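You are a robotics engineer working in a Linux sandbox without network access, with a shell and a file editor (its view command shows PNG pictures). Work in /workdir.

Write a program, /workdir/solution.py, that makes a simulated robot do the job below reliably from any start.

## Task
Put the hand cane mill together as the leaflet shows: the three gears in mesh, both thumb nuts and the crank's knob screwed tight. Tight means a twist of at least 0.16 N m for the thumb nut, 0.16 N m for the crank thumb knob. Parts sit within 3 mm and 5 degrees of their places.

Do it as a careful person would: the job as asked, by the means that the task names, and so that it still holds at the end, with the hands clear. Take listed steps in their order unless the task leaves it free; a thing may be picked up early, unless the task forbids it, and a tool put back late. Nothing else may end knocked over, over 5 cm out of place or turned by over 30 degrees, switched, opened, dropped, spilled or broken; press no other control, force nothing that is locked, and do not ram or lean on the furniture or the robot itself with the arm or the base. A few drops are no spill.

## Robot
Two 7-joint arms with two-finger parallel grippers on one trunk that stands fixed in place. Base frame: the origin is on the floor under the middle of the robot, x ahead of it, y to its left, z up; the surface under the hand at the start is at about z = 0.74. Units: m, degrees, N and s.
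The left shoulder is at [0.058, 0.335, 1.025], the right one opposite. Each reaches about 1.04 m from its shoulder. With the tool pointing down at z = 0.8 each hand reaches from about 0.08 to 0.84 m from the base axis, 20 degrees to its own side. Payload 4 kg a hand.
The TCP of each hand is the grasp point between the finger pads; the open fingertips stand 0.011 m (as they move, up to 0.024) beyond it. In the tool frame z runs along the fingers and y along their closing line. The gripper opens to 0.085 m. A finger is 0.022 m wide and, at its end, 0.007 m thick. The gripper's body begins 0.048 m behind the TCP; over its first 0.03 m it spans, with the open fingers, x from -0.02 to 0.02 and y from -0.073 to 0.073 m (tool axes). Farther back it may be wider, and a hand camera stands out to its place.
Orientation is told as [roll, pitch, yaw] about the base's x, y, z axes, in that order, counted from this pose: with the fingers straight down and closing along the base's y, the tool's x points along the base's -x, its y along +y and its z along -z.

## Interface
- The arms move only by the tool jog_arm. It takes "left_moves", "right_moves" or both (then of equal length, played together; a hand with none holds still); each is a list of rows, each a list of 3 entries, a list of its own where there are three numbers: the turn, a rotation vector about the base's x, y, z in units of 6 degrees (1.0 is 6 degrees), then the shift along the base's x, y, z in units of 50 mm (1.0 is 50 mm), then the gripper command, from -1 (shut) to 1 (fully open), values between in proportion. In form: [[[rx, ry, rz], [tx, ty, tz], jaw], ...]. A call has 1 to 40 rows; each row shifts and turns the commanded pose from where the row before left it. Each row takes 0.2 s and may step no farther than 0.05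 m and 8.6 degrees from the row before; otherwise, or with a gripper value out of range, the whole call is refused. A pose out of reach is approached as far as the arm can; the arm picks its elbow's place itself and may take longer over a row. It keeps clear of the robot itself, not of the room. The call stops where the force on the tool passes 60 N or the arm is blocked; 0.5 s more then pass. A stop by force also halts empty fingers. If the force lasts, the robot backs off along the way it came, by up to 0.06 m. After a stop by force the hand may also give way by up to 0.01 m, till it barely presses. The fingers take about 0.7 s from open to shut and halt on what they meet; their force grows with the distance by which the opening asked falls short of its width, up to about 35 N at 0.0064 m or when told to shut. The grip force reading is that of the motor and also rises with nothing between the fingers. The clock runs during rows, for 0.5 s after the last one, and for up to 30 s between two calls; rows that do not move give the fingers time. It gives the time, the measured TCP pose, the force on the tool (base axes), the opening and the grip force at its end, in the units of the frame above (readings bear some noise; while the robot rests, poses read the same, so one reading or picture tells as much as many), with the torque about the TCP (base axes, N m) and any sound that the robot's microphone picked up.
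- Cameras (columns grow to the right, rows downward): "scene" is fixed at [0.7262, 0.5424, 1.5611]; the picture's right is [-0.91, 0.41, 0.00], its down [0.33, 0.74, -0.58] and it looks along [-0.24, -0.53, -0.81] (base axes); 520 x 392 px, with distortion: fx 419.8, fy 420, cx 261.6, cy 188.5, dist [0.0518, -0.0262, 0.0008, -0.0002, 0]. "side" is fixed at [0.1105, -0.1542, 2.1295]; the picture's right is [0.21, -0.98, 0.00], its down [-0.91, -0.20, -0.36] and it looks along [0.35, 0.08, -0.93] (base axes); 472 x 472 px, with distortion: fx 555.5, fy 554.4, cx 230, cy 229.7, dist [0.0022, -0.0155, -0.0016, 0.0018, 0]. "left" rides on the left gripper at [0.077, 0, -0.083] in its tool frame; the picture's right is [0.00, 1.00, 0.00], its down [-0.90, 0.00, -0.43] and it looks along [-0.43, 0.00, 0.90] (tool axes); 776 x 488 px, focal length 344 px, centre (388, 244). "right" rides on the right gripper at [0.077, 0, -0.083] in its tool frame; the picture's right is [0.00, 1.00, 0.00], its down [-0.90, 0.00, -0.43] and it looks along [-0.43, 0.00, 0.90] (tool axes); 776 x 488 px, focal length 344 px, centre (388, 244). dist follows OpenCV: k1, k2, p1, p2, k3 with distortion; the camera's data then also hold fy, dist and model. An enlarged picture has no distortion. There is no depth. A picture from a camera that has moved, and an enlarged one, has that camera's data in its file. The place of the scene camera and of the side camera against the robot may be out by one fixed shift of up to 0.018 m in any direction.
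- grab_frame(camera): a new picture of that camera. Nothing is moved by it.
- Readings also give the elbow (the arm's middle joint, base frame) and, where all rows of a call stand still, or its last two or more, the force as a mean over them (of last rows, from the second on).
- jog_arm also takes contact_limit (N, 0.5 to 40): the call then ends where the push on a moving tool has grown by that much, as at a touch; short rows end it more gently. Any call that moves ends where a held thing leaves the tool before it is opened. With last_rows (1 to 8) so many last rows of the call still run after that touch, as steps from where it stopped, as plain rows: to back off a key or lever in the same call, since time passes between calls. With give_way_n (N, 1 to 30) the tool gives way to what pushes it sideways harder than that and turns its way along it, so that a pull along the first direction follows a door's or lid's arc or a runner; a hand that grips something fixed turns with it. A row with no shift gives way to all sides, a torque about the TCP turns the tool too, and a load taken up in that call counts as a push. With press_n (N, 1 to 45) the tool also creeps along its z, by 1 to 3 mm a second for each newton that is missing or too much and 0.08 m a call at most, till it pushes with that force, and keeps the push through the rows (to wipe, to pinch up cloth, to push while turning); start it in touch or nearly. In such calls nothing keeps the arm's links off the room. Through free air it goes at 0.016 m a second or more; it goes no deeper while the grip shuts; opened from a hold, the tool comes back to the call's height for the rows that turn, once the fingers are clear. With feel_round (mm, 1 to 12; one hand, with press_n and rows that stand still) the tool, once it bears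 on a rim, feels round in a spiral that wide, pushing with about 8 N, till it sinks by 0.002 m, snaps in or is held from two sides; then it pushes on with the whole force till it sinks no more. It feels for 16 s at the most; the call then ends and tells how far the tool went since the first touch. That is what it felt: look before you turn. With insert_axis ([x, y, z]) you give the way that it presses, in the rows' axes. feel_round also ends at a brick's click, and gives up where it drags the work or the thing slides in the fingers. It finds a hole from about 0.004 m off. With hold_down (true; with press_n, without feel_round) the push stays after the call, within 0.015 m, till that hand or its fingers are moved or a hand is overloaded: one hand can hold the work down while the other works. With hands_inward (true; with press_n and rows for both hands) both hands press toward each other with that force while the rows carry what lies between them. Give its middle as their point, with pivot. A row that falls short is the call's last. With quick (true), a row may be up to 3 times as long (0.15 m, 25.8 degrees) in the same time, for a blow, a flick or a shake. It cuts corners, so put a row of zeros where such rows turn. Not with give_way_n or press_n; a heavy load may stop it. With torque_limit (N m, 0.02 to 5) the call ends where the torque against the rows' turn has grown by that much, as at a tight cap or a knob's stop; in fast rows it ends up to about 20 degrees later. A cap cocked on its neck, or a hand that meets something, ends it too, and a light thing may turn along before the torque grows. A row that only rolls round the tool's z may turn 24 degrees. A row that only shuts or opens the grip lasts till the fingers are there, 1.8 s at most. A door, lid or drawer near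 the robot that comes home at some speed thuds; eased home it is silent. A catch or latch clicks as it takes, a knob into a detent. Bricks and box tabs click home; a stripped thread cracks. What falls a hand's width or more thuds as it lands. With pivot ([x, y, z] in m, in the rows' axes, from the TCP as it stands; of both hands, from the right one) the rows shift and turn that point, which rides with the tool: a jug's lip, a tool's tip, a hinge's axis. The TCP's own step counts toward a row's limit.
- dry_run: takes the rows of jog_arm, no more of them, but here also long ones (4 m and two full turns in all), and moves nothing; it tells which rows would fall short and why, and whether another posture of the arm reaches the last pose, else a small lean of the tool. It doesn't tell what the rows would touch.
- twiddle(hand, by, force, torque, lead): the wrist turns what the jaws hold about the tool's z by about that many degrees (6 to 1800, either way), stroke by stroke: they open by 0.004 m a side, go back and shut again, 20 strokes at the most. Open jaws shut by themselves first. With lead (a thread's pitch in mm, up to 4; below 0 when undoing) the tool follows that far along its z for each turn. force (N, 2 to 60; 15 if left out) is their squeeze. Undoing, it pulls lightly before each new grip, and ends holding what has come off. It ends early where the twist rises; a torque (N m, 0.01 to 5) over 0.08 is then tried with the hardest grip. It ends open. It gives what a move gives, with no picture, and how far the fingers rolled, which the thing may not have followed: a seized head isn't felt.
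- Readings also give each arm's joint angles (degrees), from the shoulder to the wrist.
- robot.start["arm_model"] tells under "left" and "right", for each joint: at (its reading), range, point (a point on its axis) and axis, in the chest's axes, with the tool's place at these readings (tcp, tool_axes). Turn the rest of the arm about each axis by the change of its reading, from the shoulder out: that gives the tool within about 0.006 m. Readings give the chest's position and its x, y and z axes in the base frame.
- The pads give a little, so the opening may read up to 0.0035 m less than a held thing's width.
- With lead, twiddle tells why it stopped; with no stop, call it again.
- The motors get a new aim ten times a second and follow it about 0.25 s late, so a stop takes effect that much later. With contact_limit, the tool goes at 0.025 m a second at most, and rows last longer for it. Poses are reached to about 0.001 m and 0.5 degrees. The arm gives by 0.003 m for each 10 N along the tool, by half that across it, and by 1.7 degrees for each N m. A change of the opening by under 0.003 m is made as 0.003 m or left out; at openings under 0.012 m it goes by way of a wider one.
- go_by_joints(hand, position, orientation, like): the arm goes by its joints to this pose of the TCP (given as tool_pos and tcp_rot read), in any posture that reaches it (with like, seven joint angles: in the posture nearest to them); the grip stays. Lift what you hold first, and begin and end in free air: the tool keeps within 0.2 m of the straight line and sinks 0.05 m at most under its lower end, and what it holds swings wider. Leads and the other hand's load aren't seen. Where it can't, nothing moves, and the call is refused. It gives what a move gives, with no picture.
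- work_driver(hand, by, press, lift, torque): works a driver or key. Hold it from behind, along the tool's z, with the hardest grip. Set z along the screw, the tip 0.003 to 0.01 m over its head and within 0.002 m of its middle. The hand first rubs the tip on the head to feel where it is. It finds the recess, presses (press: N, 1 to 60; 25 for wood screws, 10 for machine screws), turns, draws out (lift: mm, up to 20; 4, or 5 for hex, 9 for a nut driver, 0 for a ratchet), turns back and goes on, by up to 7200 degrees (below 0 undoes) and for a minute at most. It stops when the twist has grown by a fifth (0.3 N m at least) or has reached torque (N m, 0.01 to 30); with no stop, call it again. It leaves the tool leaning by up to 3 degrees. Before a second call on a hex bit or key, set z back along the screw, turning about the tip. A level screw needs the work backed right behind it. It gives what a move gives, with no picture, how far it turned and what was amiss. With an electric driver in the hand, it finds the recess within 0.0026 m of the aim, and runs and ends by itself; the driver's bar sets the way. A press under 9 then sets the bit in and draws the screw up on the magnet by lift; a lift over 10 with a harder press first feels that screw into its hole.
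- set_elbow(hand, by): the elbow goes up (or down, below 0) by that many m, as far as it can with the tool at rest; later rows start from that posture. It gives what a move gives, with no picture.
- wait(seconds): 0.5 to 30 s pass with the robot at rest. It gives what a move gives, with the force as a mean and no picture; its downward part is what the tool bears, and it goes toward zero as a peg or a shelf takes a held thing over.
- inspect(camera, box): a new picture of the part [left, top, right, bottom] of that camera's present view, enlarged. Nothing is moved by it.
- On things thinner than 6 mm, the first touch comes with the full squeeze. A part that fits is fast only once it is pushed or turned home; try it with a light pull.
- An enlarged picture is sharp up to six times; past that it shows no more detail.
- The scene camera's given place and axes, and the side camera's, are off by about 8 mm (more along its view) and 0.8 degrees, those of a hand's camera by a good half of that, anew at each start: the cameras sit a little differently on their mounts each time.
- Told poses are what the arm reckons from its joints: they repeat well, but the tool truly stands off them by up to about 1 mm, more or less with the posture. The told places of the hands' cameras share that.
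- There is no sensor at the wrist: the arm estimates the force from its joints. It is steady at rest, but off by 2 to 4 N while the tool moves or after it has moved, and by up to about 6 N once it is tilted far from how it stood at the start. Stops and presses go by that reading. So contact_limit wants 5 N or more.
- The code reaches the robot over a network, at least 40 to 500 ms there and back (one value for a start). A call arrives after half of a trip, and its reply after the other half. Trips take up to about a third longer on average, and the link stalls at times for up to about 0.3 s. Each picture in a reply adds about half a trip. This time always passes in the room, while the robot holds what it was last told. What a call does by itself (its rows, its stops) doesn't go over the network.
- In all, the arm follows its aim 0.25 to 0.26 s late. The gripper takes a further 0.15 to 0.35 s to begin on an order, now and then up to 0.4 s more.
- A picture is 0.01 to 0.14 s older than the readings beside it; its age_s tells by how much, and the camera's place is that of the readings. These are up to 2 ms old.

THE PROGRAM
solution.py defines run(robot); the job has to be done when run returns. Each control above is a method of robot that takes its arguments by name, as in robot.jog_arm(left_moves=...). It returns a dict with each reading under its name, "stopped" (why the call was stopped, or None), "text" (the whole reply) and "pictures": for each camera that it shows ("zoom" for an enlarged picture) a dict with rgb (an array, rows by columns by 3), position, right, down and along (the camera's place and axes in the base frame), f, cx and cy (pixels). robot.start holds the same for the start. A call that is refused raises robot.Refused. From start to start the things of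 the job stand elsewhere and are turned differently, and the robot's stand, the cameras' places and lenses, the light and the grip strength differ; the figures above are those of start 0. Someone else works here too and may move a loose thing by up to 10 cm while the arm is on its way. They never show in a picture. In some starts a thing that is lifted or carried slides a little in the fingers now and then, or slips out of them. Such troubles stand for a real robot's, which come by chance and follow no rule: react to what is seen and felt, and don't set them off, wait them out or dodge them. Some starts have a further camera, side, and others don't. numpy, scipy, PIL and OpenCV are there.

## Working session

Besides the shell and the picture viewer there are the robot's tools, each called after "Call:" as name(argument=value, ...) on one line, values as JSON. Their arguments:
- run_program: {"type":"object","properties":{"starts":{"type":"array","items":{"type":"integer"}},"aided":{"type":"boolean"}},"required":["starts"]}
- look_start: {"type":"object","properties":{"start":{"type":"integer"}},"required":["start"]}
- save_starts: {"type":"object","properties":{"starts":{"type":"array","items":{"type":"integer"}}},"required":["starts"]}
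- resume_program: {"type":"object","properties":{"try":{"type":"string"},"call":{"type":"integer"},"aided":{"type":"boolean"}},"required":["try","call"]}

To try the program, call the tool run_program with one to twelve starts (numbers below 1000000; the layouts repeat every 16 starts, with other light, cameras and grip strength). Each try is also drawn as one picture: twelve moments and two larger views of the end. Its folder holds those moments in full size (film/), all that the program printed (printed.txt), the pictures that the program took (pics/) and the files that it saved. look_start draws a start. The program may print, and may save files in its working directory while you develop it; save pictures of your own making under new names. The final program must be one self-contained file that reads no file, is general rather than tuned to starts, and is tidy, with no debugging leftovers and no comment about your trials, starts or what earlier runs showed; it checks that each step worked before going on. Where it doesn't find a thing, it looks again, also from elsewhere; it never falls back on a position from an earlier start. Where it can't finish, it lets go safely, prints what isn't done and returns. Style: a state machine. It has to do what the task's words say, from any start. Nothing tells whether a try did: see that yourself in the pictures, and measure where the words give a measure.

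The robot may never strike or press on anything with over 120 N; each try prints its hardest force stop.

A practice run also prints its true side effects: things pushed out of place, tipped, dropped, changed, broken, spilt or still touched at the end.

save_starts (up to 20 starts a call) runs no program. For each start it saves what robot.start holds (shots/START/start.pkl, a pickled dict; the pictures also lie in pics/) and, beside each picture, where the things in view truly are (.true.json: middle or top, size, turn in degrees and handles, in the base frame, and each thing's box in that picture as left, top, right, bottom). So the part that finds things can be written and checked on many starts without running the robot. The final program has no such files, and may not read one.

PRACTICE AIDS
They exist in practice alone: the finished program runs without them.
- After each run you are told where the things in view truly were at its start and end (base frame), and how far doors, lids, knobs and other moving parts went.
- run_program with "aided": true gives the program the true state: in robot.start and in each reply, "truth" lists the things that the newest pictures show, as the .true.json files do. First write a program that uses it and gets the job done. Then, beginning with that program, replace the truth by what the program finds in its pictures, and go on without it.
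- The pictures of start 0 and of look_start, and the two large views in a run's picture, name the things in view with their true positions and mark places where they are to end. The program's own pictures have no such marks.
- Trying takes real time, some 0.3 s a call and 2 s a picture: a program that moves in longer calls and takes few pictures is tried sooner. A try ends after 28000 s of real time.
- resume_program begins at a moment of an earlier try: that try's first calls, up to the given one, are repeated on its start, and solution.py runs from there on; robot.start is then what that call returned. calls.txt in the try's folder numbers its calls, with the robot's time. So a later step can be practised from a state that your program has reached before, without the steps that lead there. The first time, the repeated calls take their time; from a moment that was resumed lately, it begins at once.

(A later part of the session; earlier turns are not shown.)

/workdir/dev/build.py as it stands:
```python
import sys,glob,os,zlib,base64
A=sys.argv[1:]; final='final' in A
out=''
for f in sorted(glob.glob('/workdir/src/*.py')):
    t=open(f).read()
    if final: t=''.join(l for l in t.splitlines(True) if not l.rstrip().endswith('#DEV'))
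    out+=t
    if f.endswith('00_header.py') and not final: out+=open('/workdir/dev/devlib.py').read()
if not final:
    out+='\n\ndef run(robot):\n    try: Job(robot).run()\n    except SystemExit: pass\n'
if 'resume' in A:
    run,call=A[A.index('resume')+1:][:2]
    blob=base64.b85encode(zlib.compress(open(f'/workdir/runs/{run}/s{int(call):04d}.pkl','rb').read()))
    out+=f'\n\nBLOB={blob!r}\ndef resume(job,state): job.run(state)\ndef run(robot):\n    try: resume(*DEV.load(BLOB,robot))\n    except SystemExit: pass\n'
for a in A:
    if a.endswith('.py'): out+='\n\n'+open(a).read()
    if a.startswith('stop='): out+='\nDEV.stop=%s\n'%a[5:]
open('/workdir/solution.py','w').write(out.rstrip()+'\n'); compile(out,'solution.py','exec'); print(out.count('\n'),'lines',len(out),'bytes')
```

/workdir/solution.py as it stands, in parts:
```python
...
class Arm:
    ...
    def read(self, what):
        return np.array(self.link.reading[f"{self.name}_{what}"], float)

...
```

```bash
cd /workdir; cp -r src bak/src_f; python3 dev/build.py final; wc solution.py; grep -n "DEV" solution.py | head; awk 'length>120' solution.py | wc -l; python3 -m pyflakes solution.py 2>&1 | head; python3 -c "import ast;ast.parse(open('solution.py').read())"; cat src/60_job.py
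```

```text
2677 lines 120758 bytes
  2677  14336 120758 solution.py
0
python3.13: No module named pyflakes
# ---------------------------------------------------------------- the job

LOOKOUT = 60 * MM
THREAD_START = 9.5 * MM
SQUARE_PLAY = 3.5
TWISTS = (0.25,) * 6 + (0.19,) * 3
MOST_TROUBLES = 12


class State(enum.Enum):
    EXPLORE = enum.auto()
    SEEK = enum.auto()
    CHOOSE = enum.auto()
    EXAMINE = enum.auto()
    TAKE = enum.auto()
    PASS = enum.auto()
    SET_DOWN = enum.auto()
    STEADY = enum.auto()
    CARRY = enum.auto()
    AIM = enum.auto()
    INSERT = enum.auto()
    SCREW = enum.auto()
    RELEASE = enum.auto()
    PRESS = enum.auto()
    CHECK = enum.auto()
    RECOVER = enum.auto()
    FINISH = enum.auto()
    END = enum.auto()


class Job:
    """The state machine: each state's method does one thing and returns the next state."""

    def __init__(self, robot):
        self.link = Link(robot)
        self.arms = left, right = Arm(self.link, "left"), Arm(self.link, "right")
        left.other, right.other = right, left
        self.scene = self.step = self.planner = self.taking = self.placing = None
        self.arm = self.part = self.seat = self.steadier = None
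        self.keying, self.clearing = 0.0, False
        self.troubles = self.troubles_in_hand = self.searches = self.sought = 0

    def run(self, state=State.EXPLORE):
        while state is not State.END:
            DEV.enter(self, state)  #DEV
            try:
                state = getattr(self, "on_" + state.name.lower())()
            except (Trouble, ValueError, IndexError, cv2.error) as trouble:
                DEV.log('TROUBLE', trouble if isinstance(trouble, Trouble) else __import__('traceback').format_exc())  #DEV
                print(f"{state.name.lower()}: {trouble}")
                self.troubles += 1
                state = State.RECOVER if self.troubles <= MOST_TROUBLES else State.FINISH

    def open_steps(self):
        return [step for step in STEPS if not (self.scene and self.scene.seated_at(step))]

    # ---- finding the parts

    def on_explore(self):
        base, views = find_base(self.arms), []
        for arm in self.arms[::-1]:
            park(unexplored(base), arm.other)
            seen = calibrate(unexplored(base), arm)
            base = seen if arm.side < 0 else base
            arm.bias = seen.p - base.p
            views += [view.shifted(-arm.bias) for view in survey(unexplored(base), arm)]
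        DEV.survey(views, base)  #DEV
        scene = Scene(base)
        scene.clutter = [find_leaflet(scene, views), *find_cloths(scene, views)]
        find_parts(scene, views)
        self.scene = scene
        return State.SEEK if any(map(scene.missing, KINDS)) else State.CHOOSE

    def on_seek(self):
        """Look for the missing parts: round the places where they were, else all over the table."""
        scene = self.scene
        self.part = None
        for arm in self.arms:
            if arm.pose.p[2] < TABLE_HEIGHT + TALLEST_PART + 50 * MM:
                arm.move(within_reach(arm, arm.aim.raised(TABLE_HEIGHT + TALLEST_PART + 60 * MM - arm.aim.p[2])))
            arm.set_jaws(FULL_OPENING)
        while self.sought < len(scene.vacated):
            part, self.sought = scene.vacated[self.sought], self.sought + 1
            if scene.missing(part.kind):
                spot = np.append(part.middle[:2], TABLE_HEIGHT + 20 * MM)
                arm = min(self.arms, key=lambda arm: np.linalg.norm(arm.shoulder - spot))
                park(wary(scene), arm.other)
                views = [arm.look().shifted(-arm.bias)
                         for _ in look_around(wary(scene), arm, spot, (0.33, 0.38), (0, 20, 30), 3)]
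                DEV.survey(views, scene.base)  #DEV
                forget_absent(scene, views)
                find_parts(scene, views, (spot, 0.2))
        if any(map(scene.missing, KINDS)):
            self.searches += 1
            offset, views = 0.08 * (self.searches % 3 - 0.5), []
            for arm in self.arms:
                park(wary(scene), arm.other)
                views += [view.shifted(-arm.bias) for view in survey(wary(scene), arm, offset)]
            DEV.survey(views, scene.base)  #DEV
            forget_absent(scene, views)
            find_parts(scene, views)
            self.sought = len(scene.vacated)
        return State.CHOOSE

    def plan(self, parts):
        """Choose one of the parts, an arm and a grip, and tell whether that can be done."""
        self.planner = Planner(self.scene, self.step)
        self.taking = self.planner.best_taking(self.arms, parts)
        if self.taking:
            self.arm, self.part = self.taking.arm, self.taking.part
            DEV.log('plan', self.step.kind.name, self.arm.name, 'cost', self.taking.cost, 'width', self.taking.grip.width, self.taking.grip.opening, 'lean', angle_between((self.part.pose @ self.taking.grip.tool).axis, -UP), 'at', self.part.middle * 1000, 'tilt', self.part.pose.tilt)  #DEV
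        return bool(self.taking)

    def on_choose(self):
        """Choose the next part of the leaflet, or a part that has to be put out of its way first."""
        scene, self.part, self.clearing = self.scene, None, False
        if not self.open_steps():
            return State.FINISH
        self.step = step = self.open_steps()[0]
        parts = scene.loose(step.kind)
        if not parts:
            return State.SEEK if self.searches < 3 else State.FINISH
        begun = [part for part in parts if over_seat(part, scene.base @ step.seat)]
        if self.plan(begun or parts):
            return State.TAKE if begun else State.EXAMINE
        for other in filter(None, (in_the_way(scene, self.arms, step, part) for part in parts)):
            self.step, self.clearing = next(later for later in self.open_steps() if later.kind is other.kind), True
            if self.plan([other]):
                return State.EXAMINE
        scene.forget(parts[0])
        raise Trouble(f"no grip is found for the {step.kind.name}")

    def on_examine(self):
        """See from two sides exactly how the chosen part lies, and whether its neighbours are still there."""
        scene, arm, part, close, wide = self.scene, self.arm, self.part, [], []
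        park(scene, arm.other)
        arm.set_jaws(FULL_OPENING)
        for _ in look_around(scene, arm, part.middle, (0.23, 0.29), (0, 20, 35), 2, part):
            close.append(arm.look(part.middle, 1.1 * part.shape.radius + 14 * MM))
            wide.append(arm.look())
        found = identify(scene, part, close)
        DEV.log('examined', found.kind.name, found.score, (found.pose(found.kind.shape.middle) - part.middle) * 1000, 'tilt', found.pose.tilt); [DEV.show('exam%d' % k, v, [(found.kind.shape, found.pose)], scene.occluders(part)) for k, v in enumerate(close)]; DEV.survey(close, scene.base, 'exam')  #DEV
        if found.score < 0.3:
            scene.forget(part)
            raise Trouble(f"the {part.kind.name} is not where it was")
        part.pose = found.pose
        if found.kind is not part.kind and scene.loose(found.kind):
            part.trade_kinds(scene.loose(found.kind)[0])
            raise Trouble(f"the {found.kind.name} was taken for another roller")
        if forget_absent(scene, wide):
            raise Trouble("a part has been moved")
        if not self.plan([part]):
            raise Trouble(f"no grip is found for the {part.kind.name}")
        return State.TAKE

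    # ---- getting hold of the part

    def grasp(self, arm, grip):
        """Come to the part, look at it closely and pinch it."""
        part = self.part
        arm.span = grip.width
        arm.set_jaws(grip.opening)
        travel(self.scene, arm, (part.pose @ grip.tool).backed(STANDOFF))
        view = arm.look(part.middle, part.shape.radius * 1.2 + 8 * MM)
        fit = refit(part, view, self.scene.occluders(part), arm.other.load is part)
        DEV.log('refit', fit.support, (fit.pose.p - part.pose.p) * 1000, rotvec(fit.pose.R @ part.pose.R.T)); DEV.show('take', view, [(part.shape, fit.pose)])  #DEV
        if fit.support < 0.3:
            raise Trouble(f"the {part.kind.name} doesn't show where it was")
        part.pose = fit.pose
        tool = part.pose @ grip.tool
        arm.move(tool.backed(35 * MM))
        touched = arm.feel(tool, 10)
        arm.set_jaws(0)
        DEV.log('shut', touched, arm.read('gripper_width') * 1000, arm.read('grip_force'), tool.local(arm.pose.p) * 1000, arm.read('ft_force'))  #DEV
        if not arm.pinching:
            arm.shunned.append(tool)
            raise Trouble(f"the {part.kind.name} is not between the fingers")
        arm.load, self.troubles_in_hand = part, 0
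        arm.hold = grip.hold.shifted(arm.pose.local(tool.p) * [1, 0, 1])

    def let_go(self, arm, back=STANDOFF):
        arm.load = None
        arm.set_jaws(max(arm.opening, arm.span + 2 * LETTING_GO + 1))
        arm.move(arm.aim.backed(back), 0.02)

    def look_at_load(self):
        """See how the part sits in the fingers, and tell whether that has changed much."""
        arm, part, before = self.arm, self.part, self.arm.hold
        if not arm.pinching:
            raise Trouble(f"the {part.kind.name} has slipped")
        view = arm.look(part.middle, part.shape.radius * 1.15 + 3 * MM)
        fit = refit_held(part, arm.pose, view)
        DEV.show('hold', view, [(part.shape, fit.pose)])  #DEV
        if fit.support > 0.3:
            part.pose, arm.hold = fit.pose, arm.pose.inverse() @ fit.pose
        return (before.gap(arm.hold) > (3 * MM, 4)).any()

    def on_take(self):
        arm = self.arm
        park(self.scene, arm.other)
        self.grasp(arm, self.taking.grip)
        self.seat = self.scene.base @ self.step.seat
        if self.threaded_on():
            return State.STEADY if self.step.kind is KNOB else State.SCREW
        on_mill = over_seat(self.part, self.seat)
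        arm.move(arm.aim.raised(self.step.entry * MM + HOVER if on_mill else 30 * MM), 0.015)
        self.look_at_load()
        return State.CARRY

    def on_pass(self):
        """Hand the part over to the other arm."""
        giver, taker = self.arm, self.arm.other
        meeting = self.planner.meeting(giver, self.part, giver.hold, giver.span)
        if meeting is None:
            return State.SET_DOWN
        DEV.log('meeting', meeting.cost, meeting.grip.width, meeting.pose.p * 1000, (meeting.pose @ giver.hold.inverse()).axis, (meeting.pose @ meeting.grip.tool).axis)  #DEV
        park(self.scene, taker)
        travel(self.scene, giver, meeting.pose @ giver.hold.inverse())
        if self.look_at_load():
            return State.CARRY
        self.grasp(taker, meeting.grip)
        self.arm = taker
        self.let_go(giver)
        park(self.scene, giver)
        self.look_at_load()
        return State.CARRY

    def on_set_down(self):
        """Rest the part on a free place, to take it anew."""
        arm = self.arm
        park(self.scene, arm.other)
        tool = setting_down(self.scene, arm).tool
        if tool is None:
            raise Trouble(f"there is no place for the {self.part.kind.name}")
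        travel(self.scene, arm, tool.raised(30 * MM))
        arm.feel(tool.raised(-8 * MM), 6)
        self.let_go(arm)
        self.troubles += 1
        return State.CHOOSE if self.troubles <= MOST_TROUBLES else State.FINISH

    def on_steady(self):
        """Have the other hand keep the crank from turning with the knob."""
        arm, crank = self.arm.other, self.scene.seated_at(STEPS[-2])
        tool = steadying(self.scene, arm, crank, self.scene.base @ self.step.seat).tool
        if tool is None:
            raise Trouble("the crank can't be held")
        arm.span, self.steadier = 31, None
        arm.set_jaws(arm.span + 2 * SIDE_ROOM)
        travel(self.scene, arm, tool.backed(STANDOFF))
        arm.move(tool.backed(25 * MM))
        touched = arm.feel(tool, 8)
        arm.set_jaws(0)
        DEV.log('steady', touched, arm.read('gripper_width') * 1000, tool.axis, tool.R[:, 0], arm.read('ft_force'))  #DEV
        if not arm.pinching:
            arm.shunned.append(tool)
            raise Trouble("the crank's counterweight is not between the fingers")
        self.steadier = arm
        return State.SCREW if self.threaded_on() else State.CARRY

    # ---- bringing it to its seat

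    def on_carry(self):
        arm = self.arm
        if self.clearing:
            return State.SET_DOWN
        self.placing = self.planner.placing(arm, self.part, arm.hold, arm.span)
        DEV.log('placing', self.placing.cost, self.placing.drop * 1000)  #DEV
        if self.placing is NOWHERE:
            return State.PASS
        if self.step.kind is KNOB and not self.steadier:
            return State.STEADY
        self.seat = self.placing.tool @ arm.hold
        if not self.steadier:
            park(self.scene, arm.other)
        lookout = within_reach(arm, self.placing.tool.raised(self.step.entry * MM + LOOKOUT))
        if self.step.kind in KEYED:
            lookout = peeking(arm, lookout, self.seat.raised(12 * MM).p)
        travel(self.scene, arm, lookout)
        if self.look_at_load():
            raise Trouble(f"the {self.part.kind.name} has shifted in the fingers")
        return State.AIM

    def on_aim(self):
        arm, step, scene, seat = self.arm, self.step, self.scene, self.seat
        held = [(self.part.shape, self.part.pose)]
        view = arm.look(seat.raised(step.entry * MM / 2).p, 0.07)
        fit = fit_pose(scene.mill(), scene.base, [view], stiffness((0.8, 0.8, 0.5), 0.03), 1.2, held)
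        shift = fit.pose.p - scene.base.p
        DEV.log('mill', fit.support, shift * 1000); DEV.show('mill', view, [(scene.mill(), fit.pose)], held)  #DEV
        self.keying = 0.0
        if step.kind in KEYED:
            roller = scene.roller_under(seat)
            view = arm.look(seat.raised(12 * MM).p, 0.025)
            others = held + [(shape, pose.shifted(shift)) for shape, pose in scene.occluders(roller, self.part)]
            fit = refit_square(roller, shift, view, others)
            DEV.log('square', fit.support, fit.count, fit.pose.yaw, 'was', roller.pose.yaw, (fit.pose.p - roller.pose.p - shift) * 1000); DEV.show('square', view, [(SQUARES[roller.kind], fit.pose)], others)  #DEV
            if fit.support > 0.35 and fit.count > 40:
                shift[:2] = (fit.pose.p - roller.pose.p)[:2]
                roller.pose = Pose(roller.pose.p, turn_z(fit.pose.yaw))
            self.keying = wrap(roller.pose.yaw - seat.yaw, 90)
        self.seat = seat.shifted(shift)
        entering = (self.seat.spun(self.keying) @ arm.hold.inverse()).raised(step.entry * MM)
        midway = within_reach(arm, entering.raised(LOOKOUT * 0.7))
        arm.follow(leg(arm.aim, midway, 0.03) + leg(midway, entering.raised(HOVER), 0.03))
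        if self.look_at_load():
            raise Trouble(f"the {self.part.kind.name} has shifted in the fingers")
        return State.INSERT

    def height(self):
        """How far the part in the hand is above its seat."""
        return self.part.pose.p[2] - self.seat.p[2]

    def threaded_on(self):
        return self.step.kind in THREADED and over_seat(self.part, self.seat) and self.height() < THREAD_START

    def spin(self, degrees):
        """Turn the part in the hand about the upright."""
        arm = self.arm
        goal = arm.aim.turned(turn_z(degrees), (arm.aim @ arm.hold).p)
        count = 1 + int(abs(degrees) / 4)
        arm.follow([arm.aim.turned(turn_z(degrees * (k + 1) / count), (goal @ arm.hold).p) for k in range(count)])

    def lower(self, height, enough, remedies):
        """Bring the part down to a height above its seat, trying the remedies where it catches above enough."""
        for remedy in [*remedies, None]:
            touched = self.arm.feel(self.arm.aim.raised(height - self.height()), 8)
            DEV.log('down', touched, 'left', self.height() * 1000, 'xy', (self.part.pose.p - self.seat.p)[:2] * 1000, 'force', self.arm.read('ft_force'))  #DEV
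            if self.height() < enough:
                return
            if remedy:
                remedy()
        raise Trouble(f"the {self.part.kind.name} won't go down")

    def on_insert(self):
        arm, step = self.arm, self.step
        above = self.seat.spun(self.keying).raised((step.entry + 3) * MM)
        arm.settle(above @ arm.hold.inverse(), above.p, 0.5 * MM)
        feel_round = functools.partial(arm.press, 12, feel_round=3)
        remedies = [feel_round, feel_round]

        def wiggles(*turns):
            def wiggle(degrees):
                arm.move(arm.aim.raised(1.5 * MM))
                self.spin(degrees)
            return [functools.partial(wiggle, degrees) for degrees in turns]

        if step.kind in THREADED:
            self.lower(2 * MM, THREAD_START, remedies)
            return State.SCREW
        if step.kind in KEYED:
            on_square = 12.5 * MM if step.kind is GEAR else 2 * MM
            self.lower(on_square, on_square + 2.5 * MM, wiggles(5, -10, 5) + remedies)
            overshoot = np.sign(self.keying) * min(abs(self.keying), SQUARE_PLAY)
            self.spin(wrap(self.seat.yaw - self.part.pose.yaw) - overshoot)
            self.spin(overshoot)
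            remedies = wiggles(5, -10, 15, -20)
        if step.kind is BUSH:
            remedies.insert(0, functools.partial(arm.press, 25))
        drop = self.placing.drop
        self.lower(drop or -1.5 * MM, max(drop + 2 * MM, 5 * MM), remedies)
        return State.RELEASE

    def pinch_anew(self):
        """Let go of the nut on its thread, and take it again as squarely as the arm can."""
        arm = self.arm
        arm.set_jaws(arm.span + 2 * SIDE_ROOM)
        arm.move(most_upright(arm, arm.aim, arm.aim(arm.hold(self.part.shape.middle))), 0.01)
        arm.set_jaws(0)
        DEV.log('anew', angle_between(arm.pose.axis, -UP), arm.read('gripper_width') * 1000, (arm.pose(arm.hold(self.part.shape.middle)) - self.seat(self.part.shape.middle)) * 1000, arm.read('ft_force'))  #DEV
        if not arm.pinching:
            raise Trouble(f"the {self.part.kind.name} is not between the fingers")

    def on_screw(self):
        """Run the nut down until it resists, give it a firm last turn, and feel whether it holds."""
        arm = self.arm
        arm.twiddle(120, TWISTS[0])
        for twist in TWISTS:
            self.pinch_anew()
            if arm.twiddle(1800, twist):
                opening = arm.opening
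                arm.move(arm.aim.spun(-20))
                arm.move(arm.aim.spun(4))
                arm.set_jaws(0)
                arm.play([arm.aim.spun(3 * k) for k in (1, 2, 3, 4, 5, 6, 6, 6)])
                arm.set_jaws(opening)
                if arm.twiddle(90, twist):
                    self.part.tight = True
                    return State.RELEASE
        raise Trouble(f"the {self.part.kind.name} won't get tight")

    def on_release(self):
        self.let_go(self.arm)
        if self.steadier:
            self.let_go(self.steadier)
            self.steadier = None
        return State.PRESS if self.step.kind is BUSH else State.CHECK

    def on_press(self):
        """Push a bush home with the shut fingertips."""
        scene, top = self.scene, (self.scene.base @ self.step.seat).raised(BUSH_HEIGHT * MM).p
        options = {arm: pressing(scene, arm, self.part, top + arm.bias) for arm in self.arms}
        self.arm = arm = min(options, key=lambda arm: options[arm].cost + 20 * (arm is not self.arm))
        tool = options[arm].tool
        if tool is None:
            raise Trouble("the bush can't be reached to press it")
        park(scene, arm.other)
        arm.set_jaws(0)
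        travel(scene, arm, tool.raised(16 * MM))
        arm.feel(tool.raised(-3 * MM), 8)
        DEV.log('press touch', arm.name, (arm.pose.p - tool.p) * 1000, arm.read('ft_force'))  #DEV
        for newtons in (25, 35, 45, 45):
            arm.press(newtons, 10)
            DEV.log('pressed', (arm.pose.p - tool.p) * 1000, arm.read('ft_force'))  #DEV
            arm.move(tool.raised(max(arm.pose.p[2] - tool.p[2], 0) + 6 * MM), 0.005)
            arm.feel(tool.raised(-3 * MM), 8)
            DEV.log('press touch', (arm.pose.p - tool.p) * 1000, arm.read('ft_force'))  #DEV
            if arm.pose.p[2] - tool.p[2] < MM:
                break
        arm.move(arm.aim.raised(10 * MM), 0.01)
        arm.opening = 40
        arm.move(arm.aim.backed(STANDOFF - 20 * MM), 0.02)
        return State.CHECK

    def on_check(self):
        """See whether the part sits in its place; where in doubt, look from two more sides."""
        scene, arm, part, step = self.scene, self.arm, self.part, self.step
        seat = scene.base @ step.seat
        seat = seat.spun(Pose(R=seat.R.T @ part.pose.R).yaw)
        middle, radius = seat(part.shape.middle), part.shape.radius * 1.2 + 25 * MM
        fit = sitting(scene, part, seat, step.entry, [arm.look(middle, radius)])
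        if fit.support < 0.3 or fit.pose.p[2] - seat.p[2] > 2.5 * MM:
            part.pose = seat.raised(step.entry * MM / 2)
            arm.set_jaws(FULL_OPENING)
            views = [arm.look(middle, radius) for _ in look_around(scene, arm, middle, (0.25, 0.3), (35, 50), 2, part)]
            fit = sitting(scene, part, seat, step.entry, views)
        part.pose = fit.pose
        if fit.support < 0.25:
            scene.forget(part)
            raise Trouble(f"the {part.kind.name} is not in its place")
        if fit.pose.p[2] - seat.p[2] > 2.8 * MM or (step.kind in THREADED and not part.tight):
            self.part = None
            raise Trouble(f"the {part.kind.name} is not home")
        part.pose, part.step, part.margin = seat.spun(Pose(R=seat.R.T @ fit.pose.R).yaw), step, 1.2 * MM
        if step.kind in KEYED:
            roller = scene.roller_under(seat)
            roller.pose = Pose(roller.pose.p, part.pose.R)
        self.troubles = self.searches = 0
        for arm in self.arms:
            arm.shunned = []
        return State.CHOOSE

    # ---- when something went wrong, and at the end

    def withdraw(self, arm):
        """Open an empty hand and draw it back, if it is close to anything."""
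        P = arm.pose(fingers_shape(arm.width).skin)
        if any(thing.distance(P) < 20 * MM for thing in self.scene.things() + [arm.other.body]):
            arm.set_jaws(max(arm.opening, arm.span + 2 * SIDE_ROOM, arm.width + 4))
            arm.move(within_reach(arm, arm.aim.backed(STANDOFF)), 0.02)

    def on_recover(self):
        """Get the hands clear, and go on from where the part now is."""
        scene, part = self.scene, self.part
        if scene is None:
            return State.EXPLORE
        self.steadier, dropped = None, False
        for arm in sorted(self.arms, key=lambda arm: arm.load is not None):
            arm.play([arm.aim] * 3)
            if arm.load and not (arm.opening == 0 and arm.width > max(arm.span / 3, 2)):
                arm.load, dropped = None, True
            if arm.load:
                self.arm, arm.span = arm, arm.span if arm.pinching else arm.width
            else:
                self.withdraw(arm)
        seat = self.step and scene.base @ self.step.seat
        if self.arm and self.arm.load:
            clear = seat.p[2] + self.step.entry * MM + 2 * HOVER if over_seat(part, seat) else part.pose.p[2] + HOVER
            self.arm.move(within_reach(self.arm, self.arm.aim.raised(max(clear - part.pose.p[2], 0))), 0.015)
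            self.troubles_in_hand += 1
            return State.CARRY if self.troubles_in_hand % 4 else State.SET_DOWN
        if part in scene.parts and over_seat(part, seat):
            return State.CHECK
        if dropped and part in scene.parts:
            scene.forget(part)
        return State.SEEK if self.sought < len(scene.vacated) else State.CHOOSE

    def on_finish(self):
        """Leave nothing in the hands, take them clear of the work, and tell what isn't done."""
        for arm in self.arms if self.scene else ():
            with contextlib.suppress(Trouble, ValueError, IndexError):
                if arm.load:
                    self.arm, self.part = arm, arm.load
                    self.on_set_down()
                self.withdraw(arm)
                park(self.scene, arm)
        for step in self.open_steps():
            print(f"not done: the {step.kind.name} is not fitted")
        return State.END


def run(robot):
    Job(robot).run()
```

```bash
cd /workdir; cat dev/build.py; wc solution.py; grep -n "touched" solution.py; head -20 solution.py; ls bak
```

```text
import sys,glob,os,zlib,base64
A=sys.argv[1:]; final='final' in A
out=''
for f in sorted(glob.glob('/workdir/src/*.py')):
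    t=open(f).read()
    if final: t=''.join(l for l in t.splitlines(True) if not l.rstrip().endswith('#DEV'))
    out+=t
    if f.endswith('00_header.py') and not final: out+=open('/workdir/dev/devlib.py').read()
if not final:
    out+='\n\ndef run(robot):\n    try: Job(robot).run()\n    except SystemExit: pass\n'
if 'resume' in A:
    run,call=A[A.index('resume')+1:][:2]
    blob=base64.b85encode(zlib.compress(open(f'/workdir/runs/{run}/s{int(call):04d}.pkl','rb').read()))
    out+=f'\n\nBLOB={blob!r}\ndef resume(job,state): job.run(state)\ndef run(robot):\n    try: resume(*DEV.load(BLOB,robot))\n    except SystemExit: pass\n'
for a in A:
    if a.endswith('.py'): out+='\n\n'+open(a).read()
    if a.startswith('stop='): out+='\nDEV.stop=%s\n'%a[5:]
open('/workdir/solution.py','w').write(out.rstrip()+'\n'); compile(out,'solution.py','exec'); print(out.count('\n'),'lines',len(out),'bytes')
  2677  14336 120758 solution.py
2359:        touched = arm.feel(tool, 10)
2435:        touched = arm.feel(tool, 8)
2506:            touched = self.arm.feel(self.arm.aim.raised(height - self.height()), 8)
"""Assembles the hand cane mill in the order of its leaflet."""

import collections
import contextlib
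import copy
import enum
import functools
import itertools

import cv2
import numpy as np
from scipy.optimize import least_squares
from scipy.spatial.transform import Rotation


# ---------------------------------------------------------------- geometry

MM = 0.001
UP = np.array([0.0, 0.0, 1.0])

src_a
src_b
src_c
src_d
src_e
src_e0
src_f
```

```bash
cd /workdir; cat dev/devlib.py; cat > dev/lint.py <<'E'
import ast,collections,re
src=open('/workdir/solution.py').read(); tree=ast.parse(src)
for f in ast.walk(tree):
    if isinstance(f,ast.FunctionDef):
        st=collections.Counter(); ld=collections.Counter()
        for n in ast.walk(f):
            if isinstance(n,ast.Name): (st if isinstance(n.ctx,ast.Store) else ld)[n.id]+=1
        for a in f.args.args+f.args.kwonlyargs: st[a.arg]+=1
        for k in st:
            if not ld[k] and k not in('_','self'): print('unused local',f.name,k,f.lineno)
words=collections.Counter(re.findall(r'[A-Za-z_]\w*',src))
for w,c in words.items():
    if c==1 and re.search(r'(def |class |^|self\.)'+w+r'\b(\(| =|:)',src,re.M) and not w.startswith('on_'): print('once',w)
print([l for l in src.splitlines() if '#' in l and not l.startswith('# ---') and not l.strip().startswith('# ----')])
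E
python3 dev/lint.py
```

```text
# ---- development aids
import pickle, time, io, base64, zlib
class Dev:
    def __init__(s): s.f=None; s.n=0; s.t=0; s.calls=0; s.t0=time.process_time(); s.truth={}; s.stop=99; s.verbose=False; s.states=True
    def log(s,*a):
        if s.f is None: s.f=open('log.txt','w')
        def f(x):
            if isinstance(x,(float,np.floating)): return '%.2f'%x
            if isinstance(x,np.ndarray): return '['+' '.join('%.2f'%v for v in x.ravel())+']'
            return str(x)
        s.f.write('%d %.0fs '%(s.calls,s.t)+' '.join(map(f,a))+'\n'); s.f.flush()
    def called(s,control,arguments,reply):
        s.calls+=1; s.t=reply.get('t',s.t)
        for t in reply.get('truth',[]): s.truth[t['name'],tuple(t['centre'])]=t
        special=control=='twiddle' or any(k in arguments for k in('press_n','torque_limit','give_way_n'))
        if special or s.verbose and control=='jog_arm':
            s.log('   text',control,' | '.join(l for l in reply['text'].split('\n') if not l.startswith(('left_','right_','chest','t:','truth')))[:330])
        elif reply.get('stopped') and 'changed by as much' not in str(reply['stopped']): s.log('   stopped',control,str(reply['stopped'])[:200])
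        for k in reply:
            if ('sound' in k or 'heard' in k) and reply[k]: s.log('   SOUND',k,reply[k])
        if control=='dry_run' and any('fall short' in k for k in reply): s.log('   dry',reply['text'][:300].replace('\n',' | '))
    def show(s,tag,view,items,others=()):
        im=view.rgb.copy()
        for shape,pose in items:
            for u in view.project(pose(view.visible_edges(shape,pose,others)[0])):
                cv2.circle(im,(int(round(u[0]*8)),int(round(u[1]*8))),5,(255,0,255),-1,cv2.LINE_AA,3)
        cv2.putText(im,'%d %s'%(s.calls,tag),(4,22),0,.75,(255,255,0),2)
        cv2.imwrite('o%04d_%s.jpg'%(s.calls,tag.replace(' ','_')),im[...,::-1],[1,85])
    def joints(s,arm):
        sp,ln,sw,b,r=arm.posture(arm.pose); s.log('   joints',arm.name,arm.read('joint angles'),'model spare',sp*1000,'swivel',sw,'bend',b,'roll',r*arm.side)
    def names(s):
        N={k:v for k,v in globals().items() if isinstance(v,(type,Shape,Kind,Placing)) and getattr(v,'__module__',__name__)==__name__}
        for k,st in enumerate(STEPS): N['step%d'%k]=st
        for k in KINDS: N['shape '+k.name]=k.shape; N['looks '+k.name]=k.looks
        return N
    def save(s,job,state):
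        N={id(v):k for k,v in s.names().items()}
        class P(pickle.Pickler):
            def persistent_id(p,o):
                if o is job.link.robot: return 'robot'
                if isinstance(o,Planner): return None
                if isinstance(o,np.ndarray) and o.dtype==np.uint8 and o.size>1e5: return 'none'
                if isinstance(o,np.ndarray) and o.dtype==np.float32 and o.size>1e5: return 'none'
                return N.get(id(o))
        pl=getattr(job,'planner',None); keep=pl and pl.checked
        if pl: pl.checked={}
        with open('s%04d.pkl'%s.calls,'wb') as f: P(f).dump((job,state.name,s.calls))
        if pl: pl.checked=keep
    def load(s,blob,robot):
        Grip.__new__.__defaults__=(None,)
        N=s.names(); N['robot']=robot; N['none']=None
        class U(pickle.Unpickler):
            def persistent_load(u,k): return N[k]
        job,state,s.calls=U(io.BytesIO(zlib.decompress(base64.b85decode(blob)))).load()
        fresh=Job.__new__(Job); s.patch(job)
        return job,State[state]
    def patch(s,job): job.__dict__.setdefault("clearing",False)
    def enter(s,job,state):
        s.log('==',state.name,job.step.kind.name if job.step and state.name!='CHOOSE' else '','cpu %.0f'%(time.process_time()-s.t0))
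        if job.scene and s.states: s.save(job,state)
        if state.name=='CHOOSE' and job.scene and len(job.scene.seated())>=s.stop: raise SystemExit
    def survey(s,views,base,tag='survey'):
        pickle.dump(dict(views=[(cv2.imencode('.png',v.rgb)[1],v.told.p,v.told.R,v.f,v.centre,v.mount.error.p,v.mount.error.R,v.blockers[0][1].p,v.blockers[0][1].R) for v in views],base=(base.p,base.R),truth=list(s.truth.values())),open('%s%04d.pkl'%(tag,s.calls),'wb'))
DEV=Dev()


unused local grasp touched 2346
unused local on_steady touched 2425
unused local lower touched 2503
once __getitem__
once __matmul__
once __call__
["# seat: the part's place on the base; entry: how far above it (mm) the part first meets the mill;", '# period: the turn about its axis after which the seat is the same (0 where any turn will do).']
```

```bash
cd /workdir; cat src/42_arm.py
```

```text
# ---------------------------------------------------------------- the arms

class Trouble(Exception):
    """A step did not go as it should."""


class NoWay(Trouble):
    """An arm can't get where it should."""


class Link:
    """The robot, with its latest readings."""

    def __init__(self, robot):
        self.robot, self.reading = robot, dict(robot.start)

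    def call(self, control, **arguments):
        try:
            reply = getattr(self.robot, control)(**arguments)
        except self.robot.Refused as refusal:
            raise Trouble(f"{control} was refused: {refusal}")
        self.reading.update(reply)
        DEV.called(control, arguments, reply)  #DEV
        return reply


def between(start, goal, shares, extra_roll=0):
    """Poses on the straight way to goal: the tool's axis swings over while the tool rolls about it."""
    swing = shortest_turn(start.axis, goal.axis)
    roll = Pose(R=(swing @ start.R).T @ goal.R).yaw + extra_roll
    swings = Rotation.from_rotvec(np.outer(shares, rotvec(swing)), degrees=True).as_matrix()
    rolls = Rotation.from_rotvec(np.outer(shares, UP * roll), degrees=True).as_matrix()
    return Pose(start.p + np.outer(shares, goal.p - start.p), swings @ start.R @ rolls)


def leg(start, goal, shift=0.045, degrees=8.0, extra_roll=0, eased=True):
    """The poses of a straight move, no farther apart than shift and degrees."""
    probe = between(start, goal, [0.0, 0.1], extra_roll)
    distance, angle = (10 * value for value in probe[0].gap(probe[1]))
    count = int(np.ceil(max(distance / shift, angle / degrees, 1e-3) * (1.55 if eased else 1)))
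    shares = np.arange(1, count + 1) / count
    path = between(start, goal, shares * shares * (3 - 2 * shares) if eased else shares, extra_roll)
    return [path[k] for k in range(count)]


class Arm:
    """One arm with its gripper and its camera."""

    def __init__(self, link, name):
        self.link, self.name, self.side = link, name, 1 if name == "left" else -1
        start, model = link.reading, link.reading["arm_model"][name]
        chest = Pose(start["chest position"], np.transpose(start["chest axes"]))
        shoulder, elbow, wrist, tcp = chest([*model["point"][1::2], model["tcp"]])
        self.shoulder = shoulder
        self.upper, self.fore, self.hand = np.linalg.norm(np.diff([shoulder, elbow, wrist, tcp], axis=0), axis=1)
        self.mount = Mount()
        self.lens = View(start["pictures"][name], self.mount)
        self.eye = self.pose.inverse() @ self.lens.told
        self.aim, self.opening = self.pose, FULL_OPENING
        self.load = self.hold = self.other = None
        self.span, self.shunned, self.bias = 0, [], np.zeros(3)

    def read(self, what):
        return np.array(self.link.reading[f"{self.name}_{what}"], float)

    @property
    def pose(self):
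        R = Rotation.from_euler("xyz", self.read("tcp_rot"), degrees=True).as_matrix()
        return Pose(self.read("tool_pos"), R @ DOWN)

    @property
    def width(self):
        return int(np.clip(np.round(self.read("gripper_width") / MM), 0, FULL_OPENING))

    @property
    def body(self):
        return Thing(gripper_shape(self.width), self.pose, 2.5)

    @property
    def pinching(self):
        """Whether the jaws are shut on something as wide as expected."""
        return self.opening == 0 and -4.5 < self.width - self.span < 2.5

    @property
    def folded(self):
        """Whether the shoulder has swung through its dead point, past which its range is short."""
        return self.read("joint angles")[1] < 0

    # ---- reach

    def posture(self, tool):
        """The reach to spare (m), the upper arm's lean and the wrist's swivel, bend and roll, with the elbow up."""
        reach = tool.p - tool.axis * self.hand - self.shoulder
        length, along = np.linalg.norm(reach, axis=-1, keepdims=True), unit(reach)
        outward = np.array([0, 0.2 * self.side, 1])
        elbow_hinge = unit(np.cross(outward, along))
        cosine = np.clip((self.fore ** 2 + length ** 2 - self.upper ** 2) / (2 * self.fore * length), -1, 1)
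        forearm = along * cosine - np.cross(along, elbow_hinge) * np.sqrt(1 - cosine ** 2)
        hinge = np.cross(forearm, tool.axis)
        roll = np.degrees(np.arctan2(-dot(hinge, tool.R[..., 0]), -dot(hinge, tool.R[..., 1])))
        return (self.upper + self.fore - length[..., 0], angle_between(reach - forearm * self.fore, UP),
                angle_between(hinge, elbow_hinge), angle_between(forearm, tool.axis), roll)

    def strain(self, tool):
        """A cost for how hard the arm finds these tool poses; infinite where it can't take them."""
        spare, lean, swivel, bend, roll = self.posture(tool)
        cost = (40 * np.maximum(1 - spare / 0.035, 0) ** 2 + 4 * np.maximum(14 - spare / MM, 0) + 0.03 * np.abs(roll)
                + 0.4 * np.maximum(np.abs(roll) - 100, 0) + np.maximum(35 - bend, 0)
                + np.maximum(bend - 103, 0) + 0.3 * np.maximum(swivel - 80, 0) + 1.5 * np.maximum(20 - lean, 0))
        for pose in self.shunned:
            alike = (np.linalg.norm(tool.p - pose.p, axis=-1) < 0.1) & ((tool.R * pose.R).sum((-1, -2)) > 2.96)
            cost = cost + 40 * alike
        able = ((spare > 0.004) & (spare < 0.42) & (np.abs(roll) < 152) & (swivel < 125)
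                & (bend > 18) & (bend < 113) & (lean > 5))
        return np.where(able, cost, np.inf)

    def unwinding(self, start, goal):
        """The full turns of roll to add on the way to goal, so that the wrist stays in its range."""
        rolls = self.posture(between(start, goal, np.linspace(0, 1, 25)))[-1]
        first = rolls[0] + 360 * np.round((self.side * self.read("joint angles")[6] - rolls[0]) / 360)
        return 360 * np.round((rolls[-1] - first - wrap(np.diff(rolls)).sum()) / 360)

    # ---- moving

    def rows(self, poses):
        jaw = float(2 * self.opening / FULL_OPENING - 1)
        return {f"{self.name}_moves": [[(rotvec(b.R @ a.R.T) / 6).tolist(), ((b.p - a.p) / 0.05).tolist(), jaw]
                                       for a, b in zip([self.aim] + poses, poses)]}

    def can_follow(self, poses):
        stride = int(np.ceil(len(poses) / 39))
        return not any("fall short" in key for key in self.link.call("dry_run", **self.rows(poses[::-stride][::-1])))

    def track(self, aim=None):
        """Keep count of the commanded pose: the one aimed at, drawn toward the one that was reached."""
        on_course = aim is not None and aim.gap(self.pose)[0] < 1.6 * MM and aim.gap(self.pose)[1] < 1
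        self.aim = between(aim, self.pose, [0.35])[0] if on_course else self.pose
        if self.load:
            self.load.pose = self.pose @ self.hold

    def play(self, poses, **options):
        """Run through the poses, and return why the arm stopped, if it did."""
        for k in range(0, len(poses), 40):
            stopped = self.link.call("jog_arm", **self.rows(poses[k:k + 40]), **options)["stopped"]
            if stopped or "press_n" in options or "give_way_n" in options:
                self.track()
            elif k + 40 < len(poses):
                self.aim = poses[k + 39]
            else:
                self.track(poses[-1])
            if stopped:
                return stopped
        return None

    def follow(self, poses):
        """Run through the poses and come to rest."""
        stopped = self.play(poses + poses[-1:] * 2)
        if stopped and self.load is None and "left the tool" in stopped:
            nearest = int(np.argmin([pose.gap(self.pose) @ np.array([1, MM]) for pose in poses]))
            stopped = self.play(leg(self.aim, poses[nearest]) + poses[nearest:] + poses[-1:])
        if stopped:
            raise Trouble(f"the {self.name} arm was stopped: {stopped}")

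    def move(self, goal, shift=0.03):
        self.follow(leg(self.aim, goal, shift))

    def settle(self, goal, point, tolerance, tries=3):
        """Bring the tool to goal, until a point that rides with it is that near its place sideways."""
        for _ in range(tries):
            self.move(goal, 0.015)
            if np.hypot(*(point - self.pose(goal.local(point)))[:2]) < tolerance:
                break

    def feel(self, goal, newtons):
        """Move straight toward goal, and tell whether a touch ended the move."""
        stopped = self.play(leg(self.aim, goal, 0.005, 3.0, eased=False) + [goal] * 2, contact_limit=newtons)
        if stopped and self.load and "left the tool" in stopped:
            raise Trouble(f"the {self.load.kind.name} left the fingers")
        return bool(stopped)

    def press(self, newtons, rows=5, **options):
        """Push straight down with this force."""
        self.play([self.aim] * rows, press_n=newtons, insert_axis=[0, 0, -1], **options)

    def unfold(self):
        """Take the same pose with the shoulder swung back through its dead point."""
        first, second, third, *rest = self.read("joint angles").tolist()
        self.link.call("go_by_joints", hand=self.name, position=self.read("tool_pos").tolist(),
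                       orientation=self.read("tcp_rot").tolist(),
                       like=[wrap(first + 180), -second, wrap(third + 180), *rest])
        self.track()

    def set_jaws(self, opening):
        self.opening = min(opening, FULL_OPENING)
        self.play([self.aim])

    def twiddle(self, degrees, torque):
        """Screw down what lies between the jaws, and tell whether the twist rose to the torque."""
        self.load = None
        reply = self.link.call("twiddle", hand=self.name, by=degrees, torque=torque, lead=THREAD_PITCH)
        self.opening = self.width
        self.track()
        return "twist" in (reply["stopped"] or "")

    # ---- looking

    def look(self, centre=None, radius=None):
        """A picture of the hand's camera: all of it, or enlarged about a ball."""
        if centre is None:
            picture = self.link.call("grab_frame", camera=self.name)["pictures"][self.name]
        else:
            picture = self.link.call("inspect", camera=self.name, box=self.box(centre, radius))["pictures"]["zoom"]
        blockers = [(fingers_shape(self.width), self.pose), (self.other.body.shape, self.other.pose)]
        view = View(picture, self.mount, blockers)
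        view.told.p = self.pose(self.eye.p)
        return view

    def box(self, centre, radius):
        lens = self.lens
        x, y, depth = (self.pose @ self.eye @ self.mount.error).local(centre)
        depth = max(depth, 0.03)
        share = np.clip(2 * lens.f * radius * np.hypot(depth, y) / depth ** 2 / lens.size[1], 1 / 6, 1)
        size = lens.size * share
        corner = np.clip(lens.centre + lens.f * np.array([x, y]) / depth - size / 2, 0, lens.size - size)
        return [float(value) for value in (*corner, *(corner + size))]
```

```bash
cd /workdir; grep -n "\.feel(" src/*.py; python3 - <<'E'
import sys; sys.path.insert(0,'dev')
from ed import *
import os; print(os.getcwd())
E
cat dev/ed.py
```

```text
src/60_job.py:172:        touched = arm.feel(tool, 10)
src/60_job.py:236:        arm.feel(tool.raised(-8 * MM), 6)
src/60_job.py:251:        touched = arm.feel(tool, 8)
src/60_job.py:326:            touched = self.arm.feel(self.arm.aim.raised(height - self.height()), 8)
src/60_job.py:409:        arm.feel(tool.raised(-3 * MM), 8)
src/60_job.py:415:            arm.feel(tool.raised(-3 * MM), 8)
/workdir
def sub(f,a,b,n=1):
    f='/workdir/src/'+f if not f.startswith('/') else f
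    t=open(f).read(); assert t.count(a)>=1,(f,a); open(f,'w').write(t.replace(a,b) if n==0 else t.replace(a,b,n))
def between(f,a,b,new):
    f='/workdir/src/'+f; t=open(f).read(); i=t.index(a); j=t.index(b,i) if b else len(t); open(f,'w').write(t[:i]+new+t[j:])
```

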